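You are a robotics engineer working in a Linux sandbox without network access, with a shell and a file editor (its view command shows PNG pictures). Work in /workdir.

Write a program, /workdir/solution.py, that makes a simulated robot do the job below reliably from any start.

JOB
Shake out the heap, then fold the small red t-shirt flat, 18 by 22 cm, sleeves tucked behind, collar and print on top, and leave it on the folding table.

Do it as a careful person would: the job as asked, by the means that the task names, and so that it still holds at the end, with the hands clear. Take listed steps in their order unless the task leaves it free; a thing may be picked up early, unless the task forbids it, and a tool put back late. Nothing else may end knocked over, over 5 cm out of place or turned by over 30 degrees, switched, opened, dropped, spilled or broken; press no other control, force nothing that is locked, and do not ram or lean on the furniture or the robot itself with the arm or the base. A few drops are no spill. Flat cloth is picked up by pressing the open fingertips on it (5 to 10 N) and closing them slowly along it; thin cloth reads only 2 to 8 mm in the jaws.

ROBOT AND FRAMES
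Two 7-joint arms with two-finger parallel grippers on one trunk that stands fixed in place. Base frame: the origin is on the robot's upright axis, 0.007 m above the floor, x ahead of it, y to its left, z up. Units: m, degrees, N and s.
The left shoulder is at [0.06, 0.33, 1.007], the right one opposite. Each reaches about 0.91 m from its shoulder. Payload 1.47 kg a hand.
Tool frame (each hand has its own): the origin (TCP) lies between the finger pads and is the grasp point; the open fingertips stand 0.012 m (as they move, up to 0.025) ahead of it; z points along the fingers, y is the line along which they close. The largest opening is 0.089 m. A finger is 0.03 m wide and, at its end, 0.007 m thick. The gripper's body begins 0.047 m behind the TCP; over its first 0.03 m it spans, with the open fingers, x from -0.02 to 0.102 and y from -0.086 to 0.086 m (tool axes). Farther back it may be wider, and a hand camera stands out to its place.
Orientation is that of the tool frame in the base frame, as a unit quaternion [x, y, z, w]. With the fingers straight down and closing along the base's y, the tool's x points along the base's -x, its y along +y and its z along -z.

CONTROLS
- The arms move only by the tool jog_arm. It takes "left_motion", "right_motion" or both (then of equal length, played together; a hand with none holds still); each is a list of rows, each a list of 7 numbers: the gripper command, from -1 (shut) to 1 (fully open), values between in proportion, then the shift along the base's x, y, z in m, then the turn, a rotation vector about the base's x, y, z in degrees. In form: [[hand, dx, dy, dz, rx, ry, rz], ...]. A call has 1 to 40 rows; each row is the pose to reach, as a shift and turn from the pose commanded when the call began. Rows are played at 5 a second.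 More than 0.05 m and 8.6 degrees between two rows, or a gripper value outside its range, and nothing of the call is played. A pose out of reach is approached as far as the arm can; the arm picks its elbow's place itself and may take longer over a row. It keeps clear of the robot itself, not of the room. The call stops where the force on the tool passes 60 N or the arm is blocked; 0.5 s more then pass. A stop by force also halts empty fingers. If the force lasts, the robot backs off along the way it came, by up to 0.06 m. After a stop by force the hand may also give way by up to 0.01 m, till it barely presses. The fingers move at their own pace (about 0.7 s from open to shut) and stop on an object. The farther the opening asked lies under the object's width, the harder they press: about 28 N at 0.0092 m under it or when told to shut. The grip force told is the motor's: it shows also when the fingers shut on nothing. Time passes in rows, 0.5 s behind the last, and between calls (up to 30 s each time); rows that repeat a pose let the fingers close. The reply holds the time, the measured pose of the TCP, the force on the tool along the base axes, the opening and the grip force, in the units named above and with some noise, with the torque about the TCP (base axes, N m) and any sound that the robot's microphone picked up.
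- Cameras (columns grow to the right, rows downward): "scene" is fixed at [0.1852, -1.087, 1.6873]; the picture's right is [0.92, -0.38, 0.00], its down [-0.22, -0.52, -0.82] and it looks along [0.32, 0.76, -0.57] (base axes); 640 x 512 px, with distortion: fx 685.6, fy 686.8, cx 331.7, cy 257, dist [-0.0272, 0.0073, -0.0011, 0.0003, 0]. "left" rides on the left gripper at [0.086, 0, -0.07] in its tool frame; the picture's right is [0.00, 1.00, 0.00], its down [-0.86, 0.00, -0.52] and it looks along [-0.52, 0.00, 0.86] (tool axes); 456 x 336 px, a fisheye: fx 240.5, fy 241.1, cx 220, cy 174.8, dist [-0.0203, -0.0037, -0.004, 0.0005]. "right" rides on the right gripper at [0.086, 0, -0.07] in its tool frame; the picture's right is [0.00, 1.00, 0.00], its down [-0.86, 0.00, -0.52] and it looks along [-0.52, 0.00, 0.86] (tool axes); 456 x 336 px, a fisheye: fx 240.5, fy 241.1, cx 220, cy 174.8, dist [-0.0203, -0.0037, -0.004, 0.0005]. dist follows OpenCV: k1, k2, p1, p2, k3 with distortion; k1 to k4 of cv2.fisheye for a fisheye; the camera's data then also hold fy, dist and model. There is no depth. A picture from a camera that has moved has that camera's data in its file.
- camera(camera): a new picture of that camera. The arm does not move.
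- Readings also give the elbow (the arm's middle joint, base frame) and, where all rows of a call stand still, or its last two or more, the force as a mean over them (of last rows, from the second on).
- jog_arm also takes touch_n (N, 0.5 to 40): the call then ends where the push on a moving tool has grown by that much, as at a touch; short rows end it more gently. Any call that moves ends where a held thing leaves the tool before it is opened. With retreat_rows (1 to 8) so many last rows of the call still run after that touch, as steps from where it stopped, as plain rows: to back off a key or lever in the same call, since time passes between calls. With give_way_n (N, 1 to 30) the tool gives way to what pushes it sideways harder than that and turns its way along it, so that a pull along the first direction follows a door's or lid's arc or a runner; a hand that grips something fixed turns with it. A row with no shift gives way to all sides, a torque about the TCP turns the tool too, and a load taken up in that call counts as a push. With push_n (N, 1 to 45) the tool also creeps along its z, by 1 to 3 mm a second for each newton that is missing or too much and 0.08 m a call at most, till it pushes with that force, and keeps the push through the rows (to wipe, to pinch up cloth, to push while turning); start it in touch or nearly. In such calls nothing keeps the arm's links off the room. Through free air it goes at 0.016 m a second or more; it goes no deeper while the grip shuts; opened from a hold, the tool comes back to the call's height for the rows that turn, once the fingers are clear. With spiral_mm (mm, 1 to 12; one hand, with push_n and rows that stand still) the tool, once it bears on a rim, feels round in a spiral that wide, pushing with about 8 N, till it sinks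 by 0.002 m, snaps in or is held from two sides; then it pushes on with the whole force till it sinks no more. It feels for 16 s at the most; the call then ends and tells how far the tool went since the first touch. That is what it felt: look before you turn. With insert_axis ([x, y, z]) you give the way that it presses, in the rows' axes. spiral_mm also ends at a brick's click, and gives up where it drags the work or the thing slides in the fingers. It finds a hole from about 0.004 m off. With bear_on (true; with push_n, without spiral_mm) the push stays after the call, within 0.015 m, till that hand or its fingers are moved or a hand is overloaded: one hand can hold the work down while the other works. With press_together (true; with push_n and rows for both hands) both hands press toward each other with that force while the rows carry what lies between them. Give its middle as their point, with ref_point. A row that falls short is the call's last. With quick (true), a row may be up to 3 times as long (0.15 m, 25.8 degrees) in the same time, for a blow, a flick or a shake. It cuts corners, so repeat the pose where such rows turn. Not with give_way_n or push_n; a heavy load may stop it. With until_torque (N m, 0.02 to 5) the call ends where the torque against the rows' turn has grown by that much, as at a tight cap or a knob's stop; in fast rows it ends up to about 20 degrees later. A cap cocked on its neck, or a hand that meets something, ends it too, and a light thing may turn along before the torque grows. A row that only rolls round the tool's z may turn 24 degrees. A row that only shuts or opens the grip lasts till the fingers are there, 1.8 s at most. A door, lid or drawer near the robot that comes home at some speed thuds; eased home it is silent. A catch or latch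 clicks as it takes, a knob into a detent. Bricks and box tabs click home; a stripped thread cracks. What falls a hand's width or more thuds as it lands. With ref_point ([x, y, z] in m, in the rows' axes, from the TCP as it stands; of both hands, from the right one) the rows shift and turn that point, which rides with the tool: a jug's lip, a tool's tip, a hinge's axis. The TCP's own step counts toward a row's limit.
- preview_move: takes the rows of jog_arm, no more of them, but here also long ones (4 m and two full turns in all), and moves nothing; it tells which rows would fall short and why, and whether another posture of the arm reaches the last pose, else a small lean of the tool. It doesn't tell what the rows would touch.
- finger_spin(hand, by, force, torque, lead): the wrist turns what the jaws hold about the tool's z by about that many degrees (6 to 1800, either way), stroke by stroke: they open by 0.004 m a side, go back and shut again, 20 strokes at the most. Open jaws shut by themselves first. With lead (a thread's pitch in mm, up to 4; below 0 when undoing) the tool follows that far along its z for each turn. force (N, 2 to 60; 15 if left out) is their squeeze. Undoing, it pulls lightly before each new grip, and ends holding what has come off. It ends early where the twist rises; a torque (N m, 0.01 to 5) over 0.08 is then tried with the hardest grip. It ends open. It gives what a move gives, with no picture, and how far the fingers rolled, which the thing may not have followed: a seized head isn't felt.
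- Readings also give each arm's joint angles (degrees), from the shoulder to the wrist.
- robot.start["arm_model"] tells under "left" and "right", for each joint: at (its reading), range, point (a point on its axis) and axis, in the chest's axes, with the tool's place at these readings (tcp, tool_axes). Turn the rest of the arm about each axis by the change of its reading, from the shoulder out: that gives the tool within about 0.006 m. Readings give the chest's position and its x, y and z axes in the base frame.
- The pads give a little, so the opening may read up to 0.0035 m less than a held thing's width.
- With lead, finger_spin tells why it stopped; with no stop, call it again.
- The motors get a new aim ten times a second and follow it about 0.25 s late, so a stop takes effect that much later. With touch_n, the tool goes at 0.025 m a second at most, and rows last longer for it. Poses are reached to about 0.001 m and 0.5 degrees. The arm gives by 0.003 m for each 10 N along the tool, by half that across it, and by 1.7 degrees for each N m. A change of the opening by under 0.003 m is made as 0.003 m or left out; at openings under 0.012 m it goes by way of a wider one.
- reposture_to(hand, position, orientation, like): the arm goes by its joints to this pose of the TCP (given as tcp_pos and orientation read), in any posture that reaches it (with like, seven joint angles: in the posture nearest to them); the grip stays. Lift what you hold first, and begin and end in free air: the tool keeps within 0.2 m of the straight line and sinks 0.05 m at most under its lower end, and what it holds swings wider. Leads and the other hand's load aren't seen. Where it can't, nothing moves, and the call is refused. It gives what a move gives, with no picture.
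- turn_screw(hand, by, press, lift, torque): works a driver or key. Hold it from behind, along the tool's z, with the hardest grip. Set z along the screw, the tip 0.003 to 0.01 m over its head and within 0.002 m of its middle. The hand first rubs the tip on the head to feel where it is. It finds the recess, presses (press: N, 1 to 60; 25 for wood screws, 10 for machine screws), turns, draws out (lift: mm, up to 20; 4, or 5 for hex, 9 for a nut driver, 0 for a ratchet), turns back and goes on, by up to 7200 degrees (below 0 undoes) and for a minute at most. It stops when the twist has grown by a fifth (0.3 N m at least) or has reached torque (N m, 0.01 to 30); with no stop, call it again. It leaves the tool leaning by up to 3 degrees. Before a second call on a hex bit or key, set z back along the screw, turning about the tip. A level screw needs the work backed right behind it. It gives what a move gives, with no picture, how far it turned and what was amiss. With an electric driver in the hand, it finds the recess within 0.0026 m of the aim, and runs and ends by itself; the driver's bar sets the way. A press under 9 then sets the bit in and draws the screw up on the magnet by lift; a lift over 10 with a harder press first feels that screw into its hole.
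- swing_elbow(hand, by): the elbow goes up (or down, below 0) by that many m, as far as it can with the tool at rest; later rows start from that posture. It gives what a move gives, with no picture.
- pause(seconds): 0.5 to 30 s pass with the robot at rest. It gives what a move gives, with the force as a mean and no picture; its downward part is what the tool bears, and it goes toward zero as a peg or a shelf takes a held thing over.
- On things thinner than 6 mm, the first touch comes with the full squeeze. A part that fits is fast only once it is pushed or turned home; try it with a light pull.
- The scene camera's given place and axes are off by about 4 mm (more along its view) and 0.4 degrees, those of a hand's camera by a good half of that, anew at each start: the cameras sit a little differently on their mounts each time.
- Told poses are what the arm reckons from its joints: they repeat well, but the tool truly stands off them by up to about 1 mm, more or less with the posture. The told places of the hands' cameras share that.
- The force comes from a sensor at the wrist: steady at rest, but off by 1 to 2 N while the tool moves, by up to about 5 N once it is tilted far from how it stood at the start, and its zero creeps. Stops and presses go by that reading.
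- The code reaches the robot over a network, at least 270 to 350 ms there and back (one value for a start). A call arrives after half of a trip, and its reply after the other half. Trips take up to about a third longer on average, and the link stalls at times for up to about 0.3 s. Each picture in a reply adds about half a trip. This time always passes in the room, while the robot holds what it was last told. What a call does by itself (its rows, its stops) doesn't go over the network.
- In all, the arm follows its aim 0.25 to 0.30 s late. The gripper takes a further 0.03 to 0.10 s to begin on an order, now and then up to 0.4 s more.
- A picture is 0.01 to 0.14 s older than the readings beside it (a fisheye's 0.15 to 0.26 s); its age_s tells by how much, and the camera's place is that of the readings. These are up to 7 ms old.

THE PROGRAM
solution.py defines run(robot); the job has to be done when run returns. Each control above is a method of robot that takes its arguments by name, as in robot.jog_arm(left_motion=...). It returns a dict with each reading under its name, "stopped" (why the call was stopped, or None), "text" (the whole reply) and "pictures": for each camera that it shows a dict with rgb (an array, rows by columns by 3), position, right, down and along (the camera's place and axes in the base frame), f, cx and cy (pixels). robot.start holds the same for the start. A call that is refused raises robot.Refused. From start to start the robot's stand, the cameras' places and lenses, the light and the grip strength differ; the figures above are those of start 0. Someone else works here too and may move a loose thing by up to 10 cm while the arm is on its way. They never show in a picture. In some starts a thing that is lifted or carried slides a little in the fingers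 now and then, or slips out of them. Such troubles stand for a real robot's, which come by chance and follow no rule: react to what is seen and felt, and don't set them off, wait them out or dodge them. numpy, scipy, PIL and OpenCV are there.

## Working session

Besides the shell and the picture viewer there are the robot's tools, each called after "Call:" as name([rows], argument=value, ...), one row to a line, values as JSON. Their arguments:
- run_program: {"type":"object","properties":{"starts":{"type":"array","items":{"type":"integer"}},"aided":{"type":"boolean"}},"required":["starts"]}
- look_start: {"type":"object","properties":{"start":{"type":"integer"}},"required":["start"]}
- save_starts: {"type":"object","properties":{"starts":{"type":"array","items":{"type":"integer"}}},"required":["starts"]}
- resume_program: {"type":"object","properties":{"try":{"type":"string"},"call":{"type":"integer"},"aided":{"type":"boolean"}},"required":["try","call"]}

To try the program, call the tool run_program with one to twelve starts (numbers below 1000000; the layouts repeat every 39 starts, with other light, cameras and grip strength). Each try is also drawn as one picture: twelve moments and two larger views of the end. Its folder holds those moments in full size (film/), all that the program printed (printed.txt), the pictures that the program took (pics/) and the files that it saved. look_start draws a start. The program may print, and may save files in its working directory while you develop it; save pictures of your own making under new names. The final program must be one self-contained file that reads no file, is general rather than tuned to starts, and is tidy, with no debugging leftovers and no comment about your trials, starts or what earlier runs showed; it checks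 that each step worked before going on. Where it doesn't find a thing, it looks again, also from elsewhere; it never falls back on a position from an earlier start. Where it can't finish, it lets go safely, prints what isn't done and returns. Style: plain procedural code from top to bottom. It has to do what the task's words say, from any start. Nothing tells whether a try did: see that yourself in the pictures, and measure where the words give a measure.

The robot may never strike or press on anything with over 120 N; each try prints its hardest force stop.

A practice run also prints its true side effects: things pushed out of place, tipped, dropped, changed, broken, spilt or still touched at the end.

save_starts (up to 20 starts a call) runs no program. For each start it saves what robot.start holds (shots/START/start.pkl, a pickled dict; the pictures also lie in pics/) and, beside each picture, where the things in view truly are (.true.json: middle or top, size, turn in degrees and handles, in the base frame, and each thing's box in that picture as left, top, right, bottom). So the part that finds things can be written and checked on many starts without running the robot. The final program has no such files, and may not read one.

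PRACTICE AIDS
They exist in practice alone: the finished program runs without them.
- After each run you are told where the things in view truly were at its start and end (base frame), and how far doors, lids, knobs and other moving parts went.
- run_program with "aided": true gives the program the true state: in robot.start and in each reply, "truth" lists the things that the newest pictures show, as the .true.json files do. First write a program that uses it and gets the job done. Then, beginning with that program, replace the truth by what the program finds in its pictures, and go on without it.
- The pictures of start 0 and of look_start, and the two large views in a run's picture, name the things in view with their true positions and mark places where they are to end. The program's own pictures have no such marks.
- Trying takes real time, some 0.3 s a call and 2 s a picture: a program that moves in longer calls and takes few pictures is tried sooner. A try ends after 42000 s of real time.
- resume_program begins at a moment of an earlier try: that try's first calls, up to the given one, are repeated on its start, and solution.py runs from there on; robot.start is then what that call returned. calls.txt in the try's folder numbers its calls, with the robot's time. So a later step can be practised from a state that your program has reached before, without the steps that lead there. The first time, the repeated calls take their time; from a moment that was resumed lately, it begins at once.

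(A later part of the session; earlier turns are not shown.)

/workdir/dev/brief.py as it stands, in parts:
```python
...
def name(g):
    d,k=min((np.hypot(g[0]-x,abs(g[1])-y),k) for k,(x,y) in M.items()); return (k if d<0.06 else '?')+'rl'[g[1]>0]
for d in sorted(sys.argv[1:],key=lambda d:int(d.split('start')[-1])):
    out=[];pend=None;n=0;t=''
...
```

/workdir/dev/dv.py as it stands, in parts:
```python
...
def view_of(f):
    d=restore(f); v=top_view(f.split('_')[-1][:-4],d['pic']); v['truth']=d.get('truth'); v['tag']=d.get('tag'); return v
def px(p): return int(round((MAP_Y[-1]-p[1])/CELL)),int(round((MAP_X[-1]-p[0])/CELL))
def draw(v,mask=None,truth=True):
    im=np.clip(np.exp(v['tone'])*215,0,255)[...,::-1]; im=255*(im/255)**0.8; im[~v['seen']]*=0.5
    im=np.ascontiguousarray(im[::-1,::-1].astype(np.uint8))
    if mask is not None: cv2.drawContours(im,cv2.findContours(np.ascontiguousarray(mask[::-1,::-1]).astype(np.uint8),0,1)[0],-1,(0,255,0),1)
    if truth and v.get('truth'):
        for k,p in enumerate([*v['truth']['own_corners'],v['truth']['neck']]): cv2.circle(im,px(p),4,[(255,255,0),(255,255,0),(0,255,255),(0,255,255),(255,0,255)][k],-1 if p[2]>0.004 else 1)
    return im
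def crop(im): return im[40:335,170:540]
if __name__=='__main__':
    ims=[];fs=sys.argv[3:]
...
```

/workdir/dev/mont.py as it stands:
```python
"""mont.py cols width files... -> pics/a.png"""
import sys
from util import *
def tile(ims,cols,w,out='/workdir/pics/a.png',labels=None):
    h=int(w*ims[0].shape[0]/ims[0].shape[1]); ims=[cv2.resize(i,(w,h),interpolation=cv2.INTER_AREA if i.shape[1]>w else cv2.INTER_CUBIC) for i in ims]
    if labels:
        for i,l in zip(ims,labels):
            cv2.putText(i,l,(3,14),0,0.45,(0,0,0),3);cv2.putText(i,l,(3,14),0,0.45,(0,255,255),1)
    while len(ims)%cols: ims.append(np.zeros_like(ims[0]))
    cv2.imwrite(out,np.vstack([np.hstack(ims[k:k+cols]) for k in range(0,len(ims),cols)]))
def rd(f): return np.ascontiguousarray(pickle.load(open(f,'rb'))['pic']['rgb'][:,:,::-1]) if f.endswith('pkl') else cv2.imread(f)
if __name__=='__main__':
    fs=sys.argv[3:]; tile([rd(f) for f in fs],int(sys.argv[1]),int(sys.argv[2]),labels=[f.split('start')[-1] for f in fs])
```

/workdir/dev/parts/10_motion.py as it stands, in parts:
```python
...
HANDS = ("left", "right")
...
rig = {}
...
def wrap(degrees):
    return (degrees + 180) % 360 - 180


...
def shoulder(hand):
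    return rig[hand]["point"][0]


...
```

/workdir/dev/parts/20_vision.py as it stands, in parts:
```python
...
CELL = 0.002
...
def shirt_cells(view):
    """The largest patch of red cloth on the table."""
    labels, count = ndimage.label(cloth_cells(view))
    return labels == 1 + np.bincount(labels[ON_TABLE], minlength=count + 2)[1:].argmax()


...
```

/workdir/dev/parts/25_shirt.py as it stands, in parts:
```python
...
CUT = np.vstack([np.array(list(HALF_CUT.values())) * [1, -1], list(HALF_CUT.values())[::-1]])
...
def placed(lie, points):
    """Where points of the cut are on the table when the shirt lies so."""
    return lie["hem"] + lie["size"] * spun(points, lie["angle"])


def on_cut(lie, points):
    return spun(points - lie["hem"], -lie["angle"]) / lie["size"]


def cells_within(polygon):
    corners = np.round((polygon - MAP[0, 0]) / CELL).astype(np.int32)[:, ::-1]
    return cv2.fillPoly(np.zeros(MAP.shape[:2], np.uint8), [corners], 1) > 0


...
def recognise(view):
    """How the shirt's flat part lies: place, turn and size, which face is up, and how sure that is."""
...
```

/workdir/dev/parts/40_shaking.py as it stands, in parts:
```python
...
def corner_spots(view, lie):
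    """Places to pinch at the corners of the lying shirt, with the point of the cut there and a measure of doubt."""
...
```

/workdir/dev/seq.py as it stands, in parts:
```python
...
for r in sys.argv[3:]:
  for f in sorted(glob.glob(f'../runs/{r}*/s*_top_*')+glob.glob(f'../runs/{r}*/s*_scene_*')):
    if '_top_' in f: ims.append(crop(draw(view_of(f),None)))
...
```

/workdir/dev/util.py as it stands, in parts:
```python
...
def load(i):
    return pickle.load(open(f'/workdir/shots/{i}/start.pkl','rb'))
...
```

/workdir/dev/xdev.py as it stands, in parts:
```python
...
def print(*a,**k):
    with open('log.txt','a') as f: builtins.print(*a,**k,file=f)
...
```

```bash
cd /workdir/dev && cat parts/10_motion.py
```

```text
import itertools

import cv2
import numpy as np
from scipy import ndimage
from scipy.spatial import cKDTree
from scipy.spatial.transform import Rotation

HANDS = ("left", "right")
OTHER = {"left": "right", "right": "left"}
SIDE = {"left": 1.0, "right": -1.0}
UP = np.array([0.0, 0.0, 1.0])

# All work is planned in the table's frame: z up from its top, x toward the wall, y to the left.
FRONT, BACK, RIGHT, LEFT = -0.197, 0.40, -0.348, 0.64
FURNITURE = np.array([
    [[FRONT, -1.5, -1.0], [1.0, 1.0, 0.0]],        # table and washer
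    [[0.07, 0.205, 0.0], [1.0, 1.0, 0.35]],        # towel warmer
    [[0.025, 0.23, 0.13], [0.08, 0.26, 0.27]],     # its handle
    [[0.19, -1.5, 0.51], [1.0, 0.06, 1.0]],        # shelf with its load
    [[0.27, -1.5, 0.42], [1.0, 0.0, 0.52]],        # shelf brackets
    [[0.33, 0.06, 0.0], [1.0, 0.25, 0.25]],        # plug and cord
    [[0.40, -1.5, -1.0], [1.0, 1.0, 2.0]],         # back wall
    [[-2.0, 0.645, -1.0], [1.0, 1.0, 2.0]],        # side wall
    [[-0.72, 0.595, 0.05], [-0.15, 0.7, 0.44]],    # towel rail
])
WRIST_REACH = 0.632
HAND_CAMERA = np.array([0.086, 0.0, -0.07])
SHUT, WIDE = -1.0, 1.0
BRISK = {"step": 0.09, "swing": 20.0}
FASTEST = {"step": 0.149, "swing": 25.5}

rig = {}


# ---------------------------------------------------------------- geometry

def unit(v):
    v = np.asarray(v, float)
    return v / (np.linalg.norm(v, axis=-1, keepdims=True) + 1e-12)


def heading(degrees):
    return np.array([np.cos(np.radians(degrees)), np.sin(np.radians(degrees))])


def bearing(v):
    return np.degrees(np.arctan2(v[1], v[0]))


def wrap(degrees):
    return (degrees + 180) % 360 - 180


def across(v):
    return np.array([-v[1], v[0]])


def at(xy, z):
    return np.array([xy[0], xy[1], z])


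def turn(vector):
    """Rotation matrix of a rotation vector in radians."""
    return cv2.Rodrigues(np.asarray(vector, float))[0]


def turn_between(start, end):
    return cv2.Rodrigues(end @ start.T)[0].ravel()


def fingers_down(yaw, tilt=0.0):
    """Tool axes with the camera on the side `yaw` and the fingertips swung that way by `tilt`."""
    return turn(np.radians(yaw) * UP) @ turn([0, -np.radians(tilt), 0]) @ np.diag([1.0, -1.0, -1.0])


def to_table(point):
    return (np.asarray(point, float) - rig["origin"]) @ rig["axes"]


def set_frame(yaw, origin):
    """Fix the table's frame and express the arm model in it."""
    rig["yaw"], rig["axes"], rig["origin"] = yaw, turn(np.radians(yaw) * UP), np.asarray(origin, float)
    start = rig["start"]
    chest, chest_axes = np.array(start["chest position"]), np.array(start["chest axes"])
    spin = chest_axes @ rig["axes"]
    for hand in HANDS:
        model = start["arm_model"][hand]
        rig[hand] = {
            "at": np.array(model["at"]),
            "range": np.array(model["range"]),
            "point": to_table(chest + np.array(model["point"]) @ chest_axes),
            "axis": unit(np.array(model["axis"]) @ spin),
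            "tcp": to_table(chest + np.array(model["tcp"]) @ chest_axes),
            "tool": Rotation.from_matrix((np.array(model["tool_axes"]) @ spin).T).as_matrix(),
        }


# ---------------------------------------------------------------- arm model

def shoulder(hand):
    return rig[hand]["point"][0]


def arm_pose(hand, joints):
    """TCP, tool axes, joint points and joint axes at these joint angles."""
    arm = rig[hand]
    spin, shift = np.eye(3), np.zeros(3)
    points, axes = np.empty((7, 3)), np.empty((7, 3))
    for i, angle in enumerate(np.radians(joints - arm["at"])):
        points[i], axes[i] = spin @ arm["point"][i] + shift, spin @ arm["axis"][i]
        spin = spin @ turn(arm["axis"][i] * angle)
        shift = points[i] - spin @ arm["point"][i]
    return spin @ arm["tcp"] + shift, spin @ arm["tool"], points, axes


def whirl(joints):
    """Grows as the shoulder nears the posture in which it would spin round."""
    return abs(joints[2]) - 1.2 * abs(joints[1])


def follow(hand, joints, point, tool, spare=0):
    """Joint angles after a short step to a pose, or None where the arm can't take it."""
    low, high = rig[hand]["range"].T + np.array([[1], [-1]]) * (2 + 12 * spare)
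    low[2], high[2], high[3], low[5] = (-70, 70, 148, 0) if spare else (-85, 85, 158, -10)
    low, high, before = np.minimum(low, joints - 0.5), np.maximum(high, joints + 0.5), joints
    joints = joints * np.resize([0.993, 1], 7)  # the controller lets the rolling joints relax
    for _ in range(14):
        tcp, now, points, axes = arm_pose(hand, joints)
        error = np.concatenate([point - tcp, 0.3 * turn_between(now, tool)])
        if error @ error < 0.001 ** 2:
            calm = whirl(joints) < max(55 - 10 * spare, whirl(before)) and np.abs(joints - before)[:4].max() < 45
            return joints if calm and np.all((joints > low) & (joints < high)) else None
        jacobian = np.vstack([np.cross(axes, tcp - points).T, 0.3 * axes.T])
        step = np.degrees(jacobian.T @ np.linalg.solve(jacobian @ jacobian.T + 1e-4 * np.eye(6), error))
        joints = joints + step * min(1, 7 / np.abs(step).max())
    return None


def gripper_balls(tcp, tool):
    """Spheres (x, y, z, radius) that enclose a gripper's body and its camera."""
    body = np.array([[0, 0, -0.25, 0.05], [0, 0, -0.18, 0.05], [0, 0, -0.115, 0.055], [0, 0.05, -0.07, 0.032],
                     [0, -0.05, -0.07, 0.032], [0.095, 0, -0.08, 0.025]])
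    return np.column_stack([tcp + body[:, :3] @ tool.T, body[:, 3]])


def arm_balls(hand, joints):
    """Spheres that enclose an arm with its gripper."""
    tcp, tool, points, axes = arm_pose(hand, joints)
    side, root, elbow, wrist = SIDE[hand], points[0], points[3], points[4]
    upper, fore = points[2] - root, side * axes[4]
    centres = [root - 0.11 * UP, root, root - 0.07 * side * axes[1], root + 0.4 * upper - 0.04 * side * axes[1],
               root + 0.7 * upper, elbow, elbow + 0.08 * side * axes[3], wrist + 0.27 * fore + 0.04 * side * axes[3],
               wrist + 0.18 * fore, wrist + 0.09 * fore, wrist, wrist - 0.06 * side * axes[5]]
    radii = [0.06, 0.06, 0.055, 0.07, 0.055, 0.055, 0.05, 0.065, 0.045, 0.055, 0.045, 0.045]
    return np.vstack([np.column_stack([centres, radii]), gripper_balls(tcp, tool)])


def room_gap(balls):
    centres = balls[:, None, :3]
    outside = np.maximum(np.maximum(FURNITURE[:, 0] - centres, centres - FURNITURE[:, 1]), 0)
    return (np.linalg.norm(outside, axis=2) - balls[:, 3:]).min()


def arms_gap(one, two):
    return (np.linalg.norm(one[:, None, :3] - two[:, :3], axis=2) - one[:, 3:] - two[:, 3]).min()


def wrist_span(hand, point, tool):
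    """How far from its shoulder the wrist has to be for this pose."""
    back = shoulder(hand) - point + 0.247 * tool[:, 2]
    along = back @ tool[:, 2]
    return np.hypot(along, np.sqrt(max(back @ back - along ** 2, 0)) - 0.076)


def leaned(hand, point, tool):
    """The tool axes, swung away from the shoulder just as far as it takes to reach the point."""
    axis = unit(np.cross(point - shoulder(hand), UP))
    for angle in np.radians(np.arange(0, 86, 1.5)):
        swung = turn(axis * angle) @ tool
        if wrist_span(hand, point, swung) <= WRIST_REACH:
            break
    return swung


def outward(hand, point):
    return bearing(point[:2] - shoulder(hand)[:2])


def relaxed(hand, point, yaw=None):
    """Tool axes for carrying cloth: fingers down, swung out when far from the shoulder and in when near."""
    tool = fingers_down(outward(hand, point) if yaw is None else yaw)
    lean = np.interp(wrist_span(hand, point, tool), [0.15, 0.3, 0.42, 0.9], [-30, 0, 0, 70])
    return turn(np.radians(lean) * unit(np.cross(point - shoulder(hand), UP))) @ tool


# ---------------------------------------------------------------- motion

def grip_for(opening):
    return opening / 0.0445 - 1


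def note(reply):
    rig["now"] = {**rig["now"], **reply}
    return reply


def tcp_of(hand):
    return to_table(rig["now"][hand + "_tcp_pos"])


def tool_of(hand):
    return rig["axes"].T @ Rotation.from_quat(rig["now"][hand + "_orientation"]).as_matrix()


def force_of(hand):
    return np.array(rig["now"][hand + "_wrist_force"]) @ rig["axes"]


def posture():
    """Both arms as they stand: the state from which a motion is planned."""
    return {hand: {"point": tcp_of(hand), "tool": tool_of(hand), "grip": rig["grip"][hand],
                   "joints": np.array(rig["now"][hand + "_joint angles"])} for hand in HANDS}


def plan(ways, begin=None, step=0.045, swing=8.0, margin=0.012):
    """Rows along waypoints (point, tool, grip[, least rows]) per hand; None if out of reach or too tight.

    From a state marked "spare", which the arms will only roughly have, wider margins are kept."""
    state = dict(begin or posture())
    spare = state.get("spare", 0)
    balls = {hand: arm_balls(hand, state[hand]["joints"]) for hand in HANDS}
    room = {hand: min(margin + 0.006 * spare, room_gap(balls[hand]) - 0.002) for hand in ways}
    between = min(margin + 0.005 * spare, arms_gap(balls["left"], balls["right"]) - 0.002)
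    rows = []
    for goals in zip(*ways.values()):
        before, legs, count = dict(state), {}, 1
        for hand, (point, tool, grip, *least) in zip(ways, goals):
            shift = np.zeros(3) if point is None else point - before[hand]["point"]
            tool = before[hand]["tool"] if tool is None else tool
            if point is not None:
                tool = leaned(hand, point, tool)
            spin = turn_between(before[hand]["tool"], tool)
            legs[hand] = shift, spin, 0.0 if grip is None else grip - before[hand]["grip"]
            count = max(count, np.linalg.norm(shift) / step, np.degrees(np.linalg.norm(spin)) / swing, *least)
        count = int(np.ceil(count))
        for share in np.arange(1, count + 1) / count:
            for hand, (shift, spin, squeeze) in legs.items():
                point, tool = before[hand]["point"] + share * shift, turn(share * spin) @ before[hand]["tool"]
                joints = follow(hand, state[hand]["joints"], point, tool, spare)
                if joints is None:
                    rig["why"] = hand, "reach", point
                    return None
                balls[hand] = arm_balls(hand, joints)
                if room_gap(balls[hand]) < room[hand]:
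                    rig["why"] = hand, "room", point
                    return None
                state[hand] = {"point": point, "tool": tool, "joints": joints,
                               "grip": before[hand]["grip"] + share * squeeze}
            if arms_gap(balls["left"], balls["right"]) < between:
                rig["why"] = "arms", point
                return None
            rows.append({**state, "moving": tuple(ways)})
    return rows


def play(rows, **options):
    """Send planned rows, forty a call; the last reply tells whether they were stopped."""
    hands = [hand for hand in HANDS if any(hand in row["moving"] for row in rows)]
    origin = posture()
    for done in range(0, len(rows), 40):
        batch = rows[done:done + 40]
        motions = {hand + "_motion": [
            [float(np.clip(row[hand]["grip"], SHUT, WIDE)),
             *(rig["axes"] @ (row[hand]["point"] - origin[hand]["point"])).tolist(),
             *np.degrees(rig["axes"] @ turn_between(origin[hand]["tool"], row[hand]["tool"])).tolist()]
            for row in batch] for hand in hands}
        reply = note(rig["robot"].jog_arm(**motions, **options))
        origin = batch[-1]
        for hand in hands:
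            rig["grip"][hand] = origin[hand]["grip"]
        if reply["stopped"]:
            break
    return reply


def together(*steps):
    """Waypoints per hand from steps that give one waypoint for each hand."""
    return {hand: [step[hand] for step in steps] for hand in steps[0]}


def chain(stages, begin=None, **pace):
    """Rows of several plans played one after the other; None if one of them fails."""
    rows = []
    for ways in stages:
        more = plan(ways, rows[-1] if rows else begin, **pace)
        if more is None:
            return None
        rows += more
    return rows


def route(goals, begin=None, detours=0):
    """Brisk rows that take empty hands to their goals, at once or by turns: straight, over an arch or by a detour."""
    begin = begin or posture()
    for attempt in range(2 + detours):
        ways = {hand: [goal] for hand, goal in goals.items()}
        for hand in goals if attempt else ():
            middle = at((begin[hand]["point"] + goals[hand][0]) / 2, 0.34)
            if middle[0] > -0.15:
                middle[1] = min(middle[1], 0.0)
            if attempt > 1:
                middle = begin[hand]["point"] + rig["luck"].uniform([-0.25, -0.25, -0.05], [0.1, 0.2, 0.2])
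            for either in (OTHER[hand], hand):
                away = middle[:2] - shoulder(either)[:2]
                middle = at(middle[:2] + unit(away) * max(0.0, 0.3 - np.linalg.norm(away)), max(middle[2], 0.14))
            ways[hand].insert(0, (middle, relaxed(hand, middle), None))
        singly = [{hand: way} for hand, way in ways.items()]
        for stages in [[ways], singly, singly[::-1]][:2 * len(ways) - 1]:
            rows = chain(stages, begin, **BRISK)
            if rows:
                return rows
    return None


def first(options):
    return next(filter(None, options), None)


def plain_posture(hand, point, tool):
    """Joint angles that reach a pose with the arm's rolling joints at ease; None if there are none."""
    joints = np.array([0, 0, 0, 90, 0, 90, 0.0])
    joints[0] = wrap(outward(hand, point) - outward(hand, arm_pose(hand, joints)[0])) * rig[hand]["axis"][0, 2]
    tcp, axes = arm_pose(hand, joints)[:2]
    for share in (0.25, 0.5, 0.75, 1):
        if joints is not None:
            joints = follow(hand, joints, tcp + share * (point - tcp), turn(share * turn_between(axes, tool)) @ axes)
    return joints


def unwind(hand, point, tool):
    """Go to a pose by the joints, ending in the arm's plain posture; tells whether that could be done."""
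    goal, state = plain_posture(hand, point, tool), posture()
    if goal is None:
        return False
    other = arm_balls(OTHER[hand], state[OTHER[hand]]["joints"])
    gaps = [min(room_gap(balls), arms_gap(balls, other))
            for balls in (arm_balls(hand, joints) for joints in np.linspace(state[hand]["joints"], goal, 20))]
    if min(gaps) < min(0.02, gaps[0] - 0.002):
        return False
    try:
        reply = rig["robot"].reposture_to(hand=hand, position=(rig["axes"] @ point + rig["origin"]).tolist(),
                                          orientation=Rotation.from_matrix(rig["axes"] @ tool).as_quat().tolist(),
                                          like=goal.tolist())
    except rig["robot"].Refused:
        return False
    return not note(reply)["stopped"]
```

```bash
cd /workdir/dev && cp -r parts parts_v4 && cat > cache.py <<'E'
"""cache.py runs... : recognitions of the shaking-stage top views -> views.pk"""
from dv import *
import os
out=pickle.load(open('views.pk','rb')) if os.path.exists('views.pk') else {}
for d in sys.argv[1:]:
    fs=sorted(glob.glob(d+'/s*_top_*')); last=-9
    for f in fs:
        dd=pickle.load(open(f,'rb')); t=dd['r']['t']; skip=t-last<4.5; last=t
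        if skip or (dd.get('memo') or {}).get('lie'): continue
        v=view_of(f); v['shirt']=shirt_cells(v)
        key=d.split('/')[-1].replace('_start','.')[1:]+f.split('/')[-1][:4]
        out[key]=(f,recognise(v))
pickle.dump(out,open('views.pk','wb')); print(len(out))
E
time python3 cache.py ../runs/022_start*
cat > rec.py <<'E'
"""rec.py cols w keys... : recognition and corner spots"""
from dv import *
from brief import name
V=pickle.load(open('views.pk','rb'))
def get(k):
    f,lie=V[k]; v=view_of(f); v['shirt']=shirt_cells(v)
    rig["near"], rig["far"] = sorted(HANDS, key=lambda hand: np.linalg.norm(shoulder(hand)[:2] - [0, -0.05]))
    rig.update(tried=[],setbacks=0,luck=np.random.default_rng(0),why=None)
    return v,lie
def pic(v,lie,spots=True):
    im=draw(v)
    if lie['sure']: cv2.polylines(im,[np.array([px(p) for p in placed(lie,CUT)])],True,(255,0,0),1)
    cv2.circle(im,px(shoulder(rig['far'])),int(0.85/CELL),(0,150,0),1)
    if spots:
      for s in corner_spots(v,lie):
        cv2.circle(im,px(s['point']),2,(0,255,0),-1); cv2.putText(im,name(s['grip'])+f"{s['doubt']:.1f}".lstrip('0'),px(s['point']+[0.01,0.02]),0,0.45,(0,0,0),1)
    return im
if __name__=='__main__':
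    ims=[];lab=[]
    for k in V:
        if any(re.search(a,k) for a in sys.argv[3:]) and V[k][1]['sure']:
            v,lie=get(k); ims.append(crop(pic(v,lie))); lab.append(f"{k[3:]} {lie['score']:.2f} {'up' if lie['face_up'] else 'dn'} far {rig['far'][0]}")
    tile(ims,int(sys.argv[1]),int(sys.argv[2]),labels=lab)
E
sed -i 's/^for d in sorted(sys.argv\[1:\]/for d in sorted(sys.argv[1:] if __name__=="__main__" else []/' brief.py; python3 rec.py 6 330 '22\.(3|5|6|7|20|4)s'
```

```text
108
real	0m28.687s
user	0m28.430s
sys	0m0.517s
Traceback (most recent call last):
  File "/workdir/dev/rec.py", line 22, in <module>
    v,lie=get(k); ims.append(crop(pic(v,lie))); lab.append(f"{k[3:]} {lie['score']:.2f} {'up' if lie['face_up'] else 'dn'} far {rig['far'][0]}")
                                  ~~~^^^^^^^
  File "/workdir/dev/rec.py", line 16, in pic
    cv2.circle(im,px(s['point']),2,(0,255,0),-1); cv2.putText(im,name(s['grip'])+f"{s['doubt']:.1f}".lstrip('0'),px(s['point']+[0.01,0.02]),0,0.45,(0,0,0),1)
                                                                 ~~~~^^^^^^^^^^^
  File "/workdir/dev/brief.py", line 6, in name
    d,k=min((np.hypot(g[0]-x,abs(g[1])-y),k) for k,(x,y) in M.items()); return (k if d<0.06 else '?')+'rl'[g[1]>0]
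                                                                                                      ~~~~^^^^^^^^
TypeError: string indices must be integers, not 'numpy.bool'
```

View /workdir/pics/a.png

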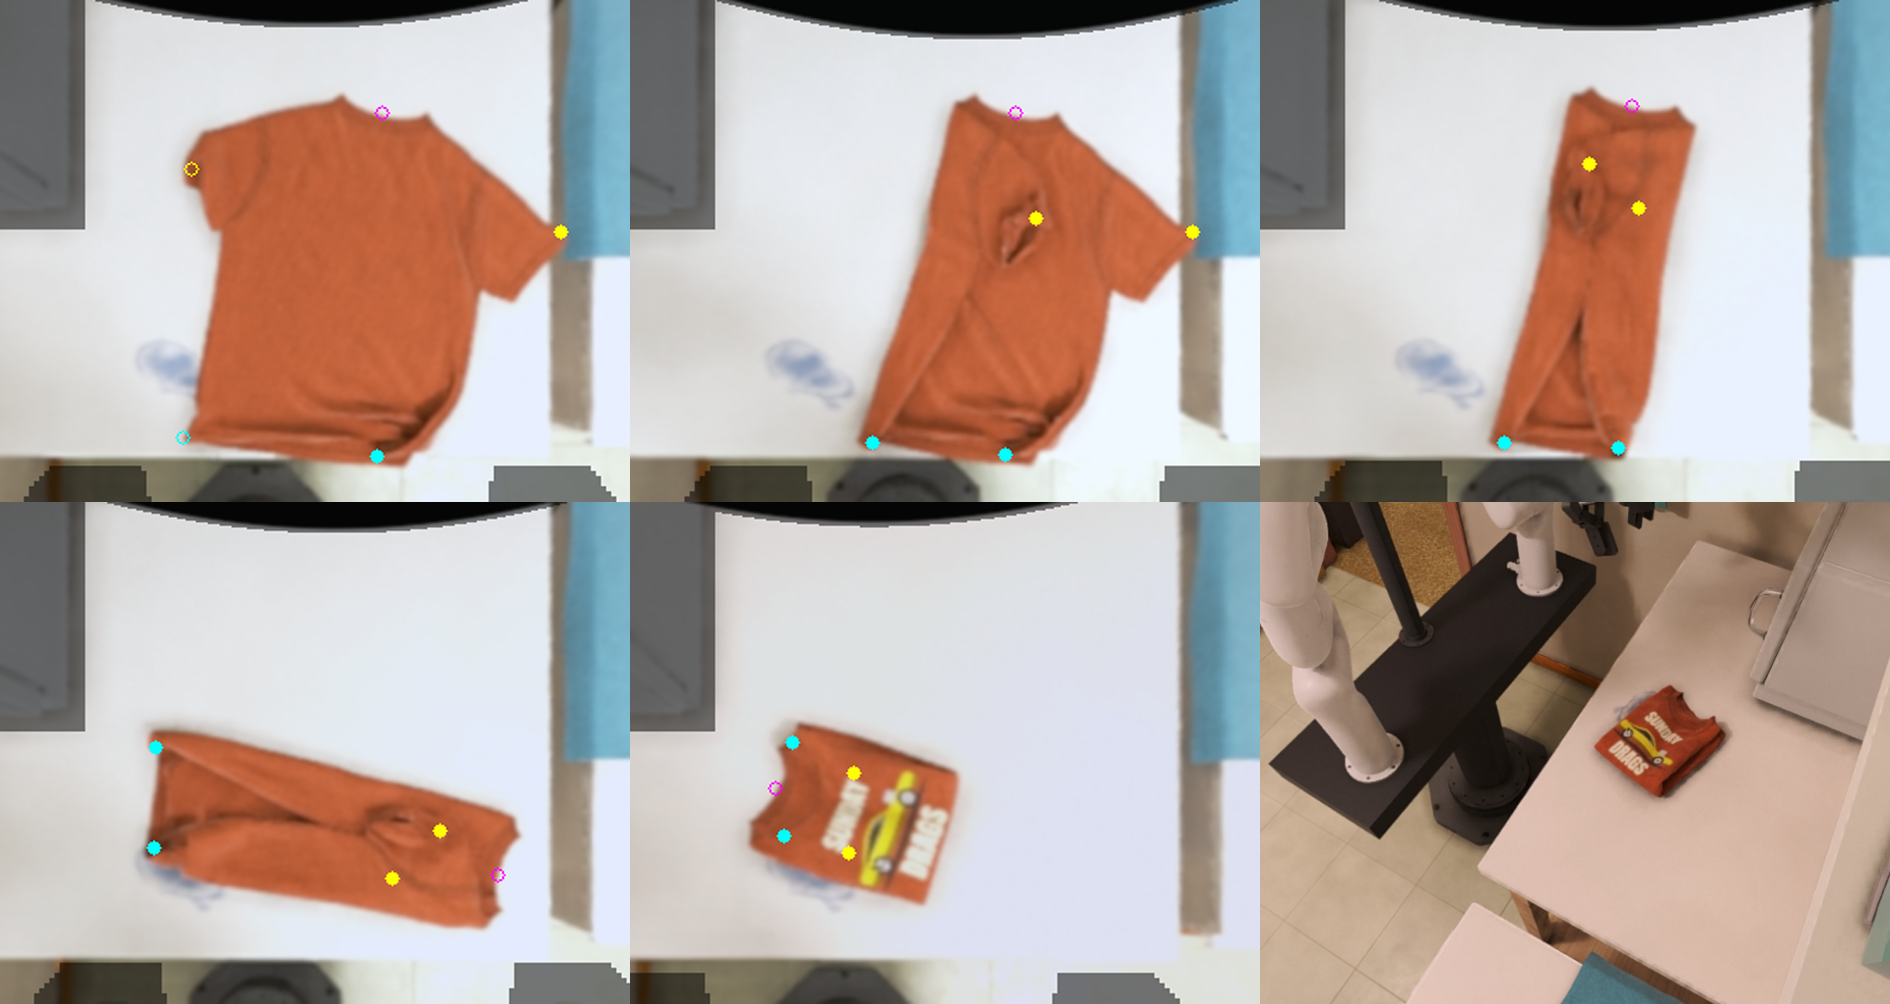

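```bash
cd /workdir/dev && sed -i "s/'rl'\[g\[1\]>0\]/'rl'[int(g[1]>0)]/" brief.py && python3 rec.py 7 280 '22\.' && echo ok
```

```text
ok
```

View /workdir/pics/a.png

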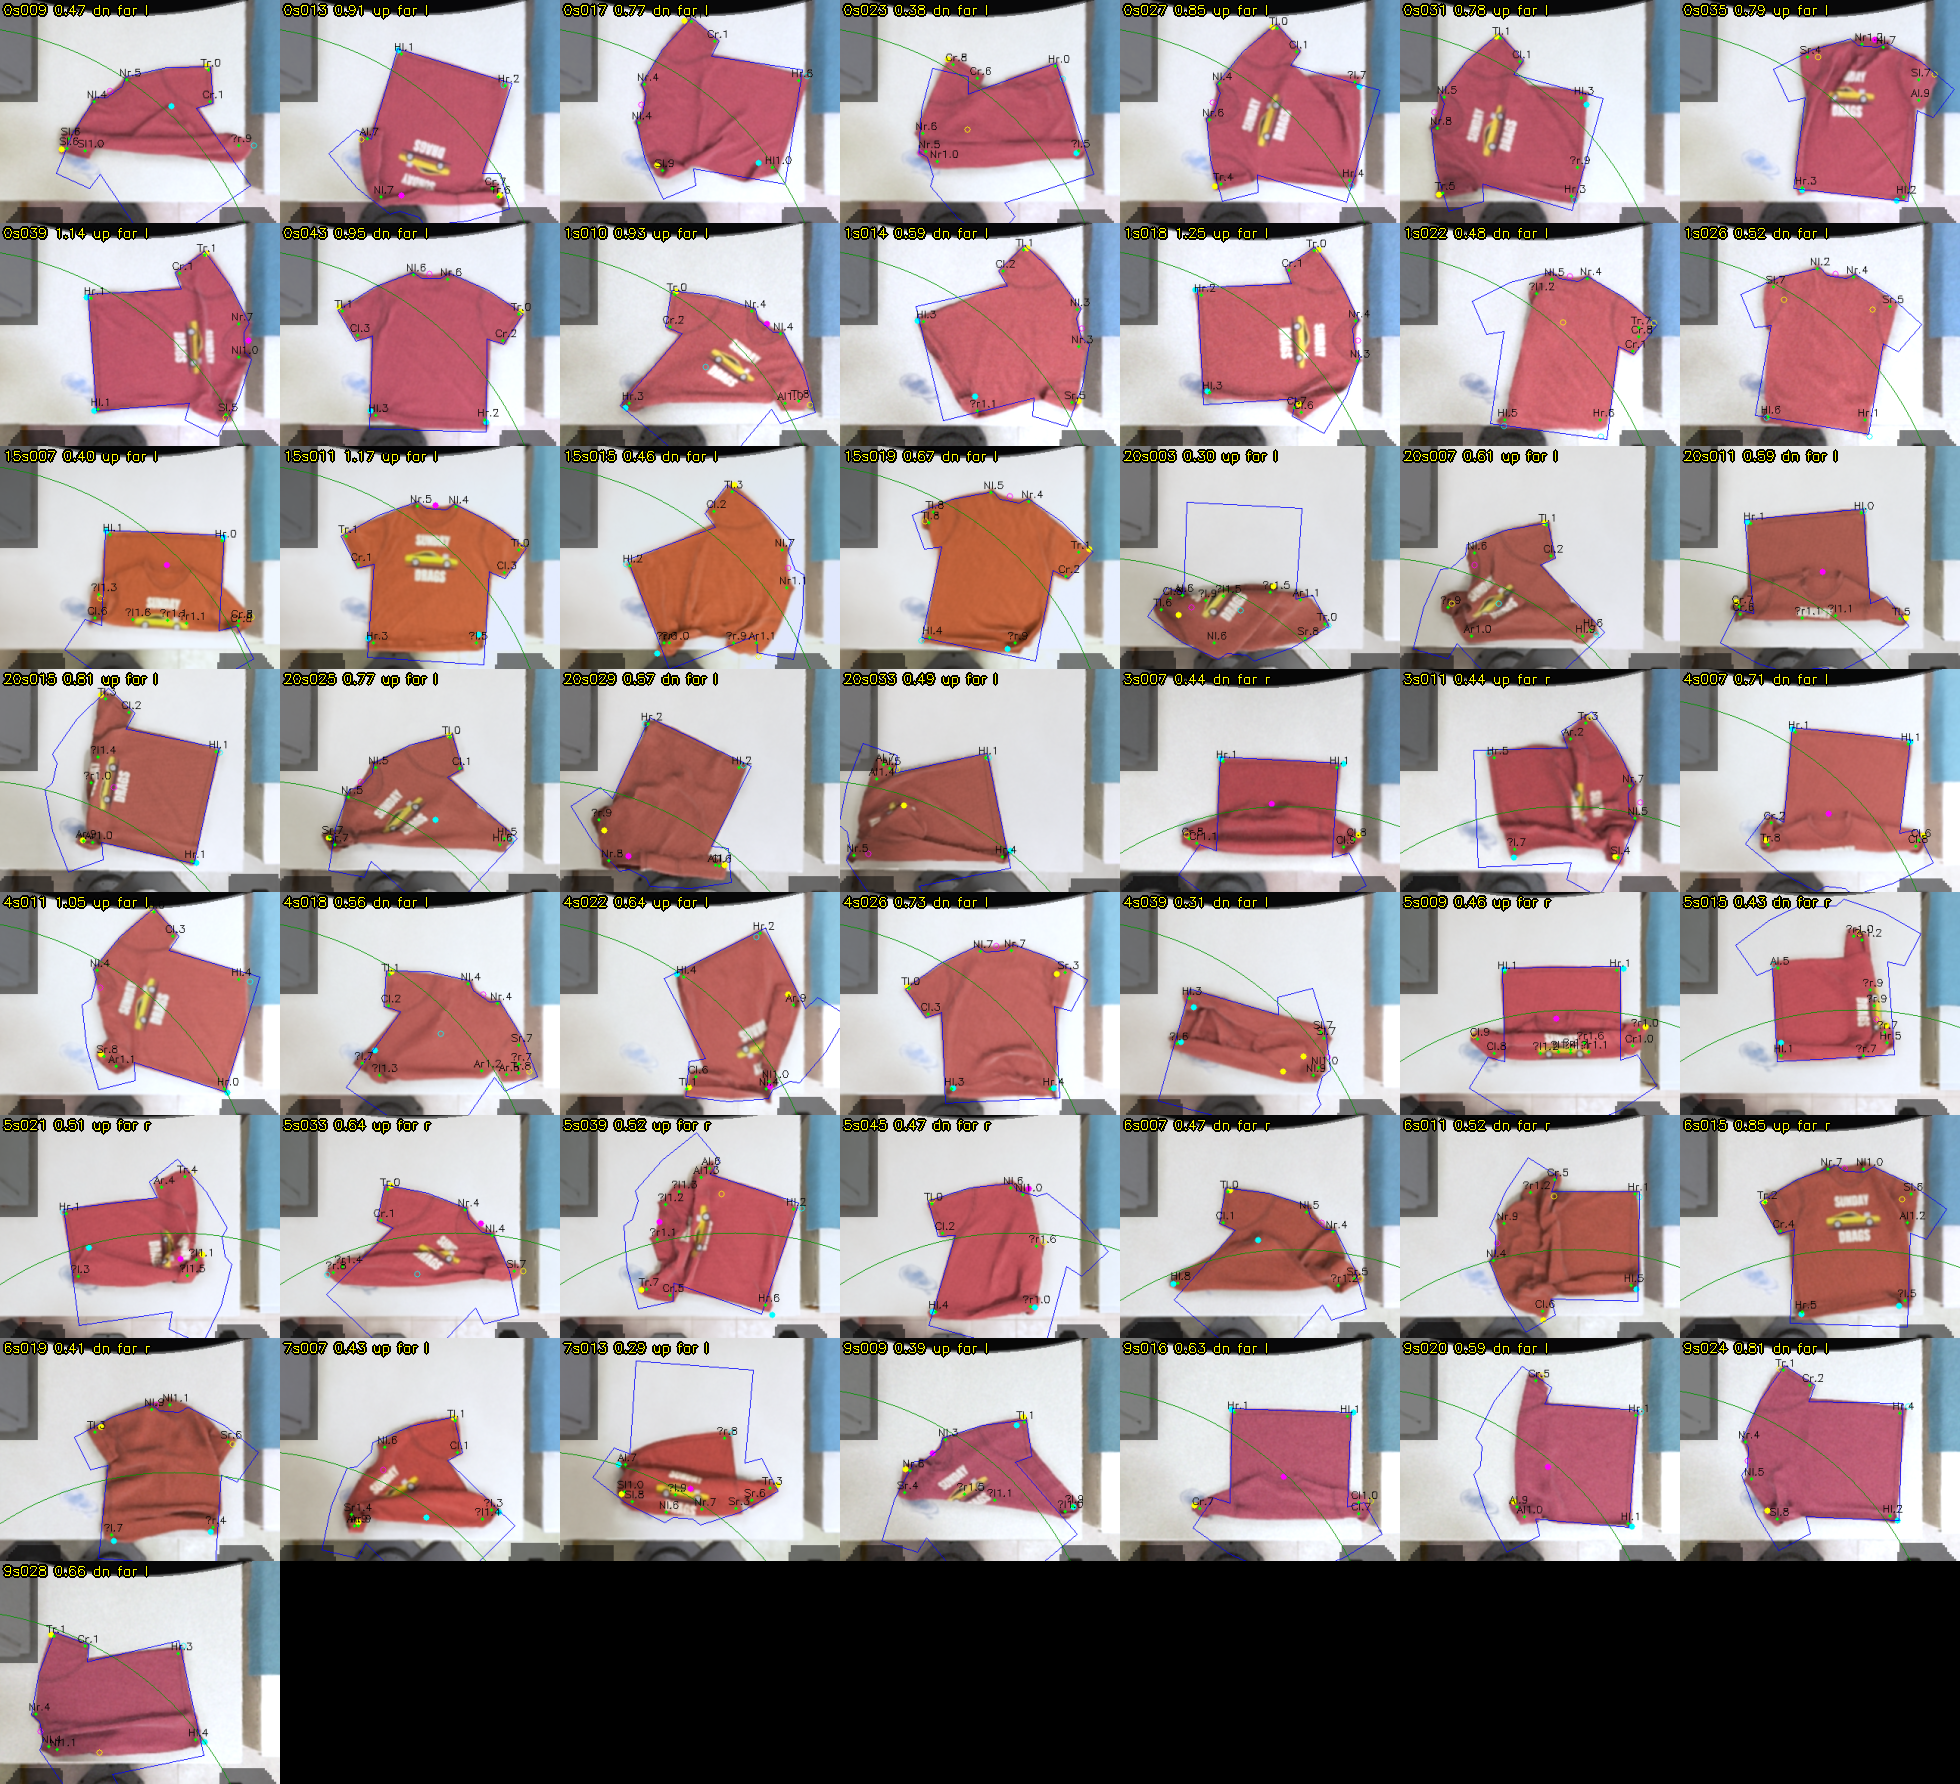

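```bash
cd /workdir/dev && ls ../runs | sed 's/_start.*//' | uniq -c | tr '\n' ' '; time python3 cache.py ../runs/01[4-8]_start* ; cat > t40.py <<'E'
from rec import *
for k,(f,lie) in V.items():
    if not lie['sure']: continue
    v,lie=get(k)
    if not v['truth']: continue
    oc=np.array(v['truth']['own_corners'])[:,:2]; g=on_cut(lie,oc)
    model=np.array([[0,.155],[0,-.155],[.315,.246],[.315,-.246]])
    e=[np.exp(-(np.linalg.norm(g-model*[1,s],axis=1)/0.05)**2).sum() for s in(1,-1)]
    top=cells_within(placed(lie,np.array([(.33,.1),(.39,.05),(.39,-.05),(.33,-.1)])))
    cov=(top&v['shirt']).sum()/max(top.sum(),1)
    true='?' if max(e)<0.5 else 'A' if e[0]>e[1] else 'B'
    print(k,f"{lie['score']:.2f}",'up' if lie['face_up'] else 'dn',true,f"cov{cov:.1f}",round(wrap(lie['angle'])),f"nz{v['truth']['neck'][2]:.3f}")
E
python3 t40.py > t40.txt; awk '{c=substr($5,4)+0; print (c<0.3?"fold":"open"),$3,$4}' t40.txt | sort | uniq -c; grep 'cov0.[012]' t40.txt | sort -k6 -n | cut -c1-60 | paste - -
```

```text
      1 002       1 004       3 005       1 006       1 007       1 008      12 009       1 010      12 011       1 012       1 013       1 014      12 015      12 016      12 017       1 018       1 019       1 020       1 021      12 022       1 fold dn ?
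      2 fold dn A
      3 fold dn B
      3 fold up A
      2 fold up B
      2 open dn ?
      7 open dn A
     10 open dn B
      1 open up ?
      8 open up A
     11 open up B
22.5s009 0.46 up B cov0.0 -179 nz0.012	22.20s011 0.59 dn B cov0.0 -175 nz0.008
22.5s021 0.51 up A cov0.2 -82 nz0.004	22.5s015 0.43 dn ? cov0.0 4 nz0.003
22.5s039 0.52 up A cov0.2 72 nz0.004	22.20s015 0.81 up A cov0.0 78 nz0.002
22.9s020 0.59 dn B cov0.0 85 nz0.005	22.4s007 0.71 dn B cov0.0 174 nz0.008
22.15s007 0.40 up B cov0.0 177 nz0.006	22.3s007 0.44 dn A cov0.0 177 nz0.006
22.9s016 0.63 dn A cov0.0 178 nz0.006	Traceback (most recent call last):
  File "/workdir/dev/cache.py", line 12, in <module>
    out[key]=(f,recognise(v))
                ~~~~~~~~~^^^
  File "/workdir/dev/parts/25_shirt.py", line 91, in recognise
    rim = outline(view["shirt"])
  File "/workdir/dev/parts/20_vision.py", line 113, in outline
    rim = max(cv2.findContours(mask.astype(np.uint8), cv2.RETR_EXTERNAL, cv2.CHAIN_APPROX_NONE)[0], key=len)[:, 0]
          ~~~^^^^^^^^^^^^^^^^^^^^^^^^^^^^^^^^^^^^^^^^^^^^^^^^^^^^^^^^^^^^^^^^^^^^^^^^^^^^^^^^^^^^^^^^^^^^^^^
ValueError: max() iterable argument is empty

real	0m30.986s
user	0m30.293s
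sys	0m0.616s
```

```bash
cd /workdir/dev && sed -i "s/        out\[key\]=/        if v['shirt'].sum()>2000 and key not in out: out[key]=/" cache.py && python3 cache.py ../runs/01[15-7]_start* ; python3 t40.py > t40.txt; python3 - <<'E'
import collections
R=collections.defaultdict(list)
for l in open('t40.txt'):
    w=l.split(); R[w[0].split('s')[0]].append(w)
for r,L in R.items():
    print(r,' '.join(('['+w[0].split('s')[1]+':'+w[2]+w[3]+w[5]+']' if float(w[4][3:])<0.3 else w[2]+w[3]) for w in L))
E
```

```text
398
22.0 dnA upA dnB dnB upB upB upA upA dnA
22.1 upB dnA upA dnB dnB
22.15 [007:upB177] upB dnB dnA
22.20 up? upB [011:dnB-175] [015:upA78] upB dnB upA
22.3 [007:dnA177] upB
22.4 [007:dnB174] upA dnA upA dnB dn?
22.5 [009:upB-179] [015:dn?4] [021:upA-82] upB [039:upA72] dnA
22.6 dnA dnB upB dn?
22.7 upB upA
22.9 upB [016:dnA178] [020:dnB85] dnB dnB
11.0 upB dnB upB [024:upB-178] upB
11.1 [009:dnB-170] up? upB dnA upB
11.10 up? dnA upB upB [023:upA-163] dnB
11.11 upB upB
11.2 [009:upA170] dnB [019:dnA177]
11.20 upB dnB upA dnB
11.4 dnA upB dnB upA
11.5 dnA upB upB
16.0 upB upB [023:upA74] upA upA
16.1 dnA upA dnA upA dnA upB
16.10 [007:dn?-159] upB [015:upB-174] dnB dnB dnB dn?
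16.11 dnA upB [016:upA173] [020:dnB80] dnB dnB
16.2 upB [011:upA178] dnA dn?
16.3 dnA dnA upB upA dn?
16.4 upB dnB dnB dnB dnB
16.5 upB upB dnA up? upA upA
16.6 upB dnB [021:dnB-116] dnB dnB dn?
16.7 upB dnA upB upB
16.8 upA dnB dnA upA
16.9 [014:upA-179] dnA dnB
17.0 dnA dnB dnB dnA dnA dn?
17.1 dnA dnB dnA upA
17.11 dnB upB upB dnB dnB dn? dn? dn?
17.2 up? [010:dnA177] [015:dnA-180] [022:dnB-175] [026:dnB88]
17.3 dnA [020:dnB173] [025:upA-85]
17.4 [007:dnB130] upA upA dnA
17.5 upB upA
17.6 upB upB upB [020:dnB178] dnA dnA dn?
17.7 [007:dnB-170] upB dnA dn? dn? dn? dn? dn?
17.8 dnB upB upA dnA
17.9 upB [021:dnB-179] upB dnA dn?
```

```bash
cd /workdir/dev && cat > t41.py <<'E'
from rec import *
ks=[l.split()[0] for l in open('t40.txt') if float(l.split()[4][3:])<0.3 and abs(int(l.split()[5]))>150]
ims=[]
for k in ks:
    v,lie=get(k); ims.append(draw(v,truth=False)[120:320,215:495])
tile(ims,6,330,labels=ks)
E
python3 t41.py
```

```text
(no output)
```

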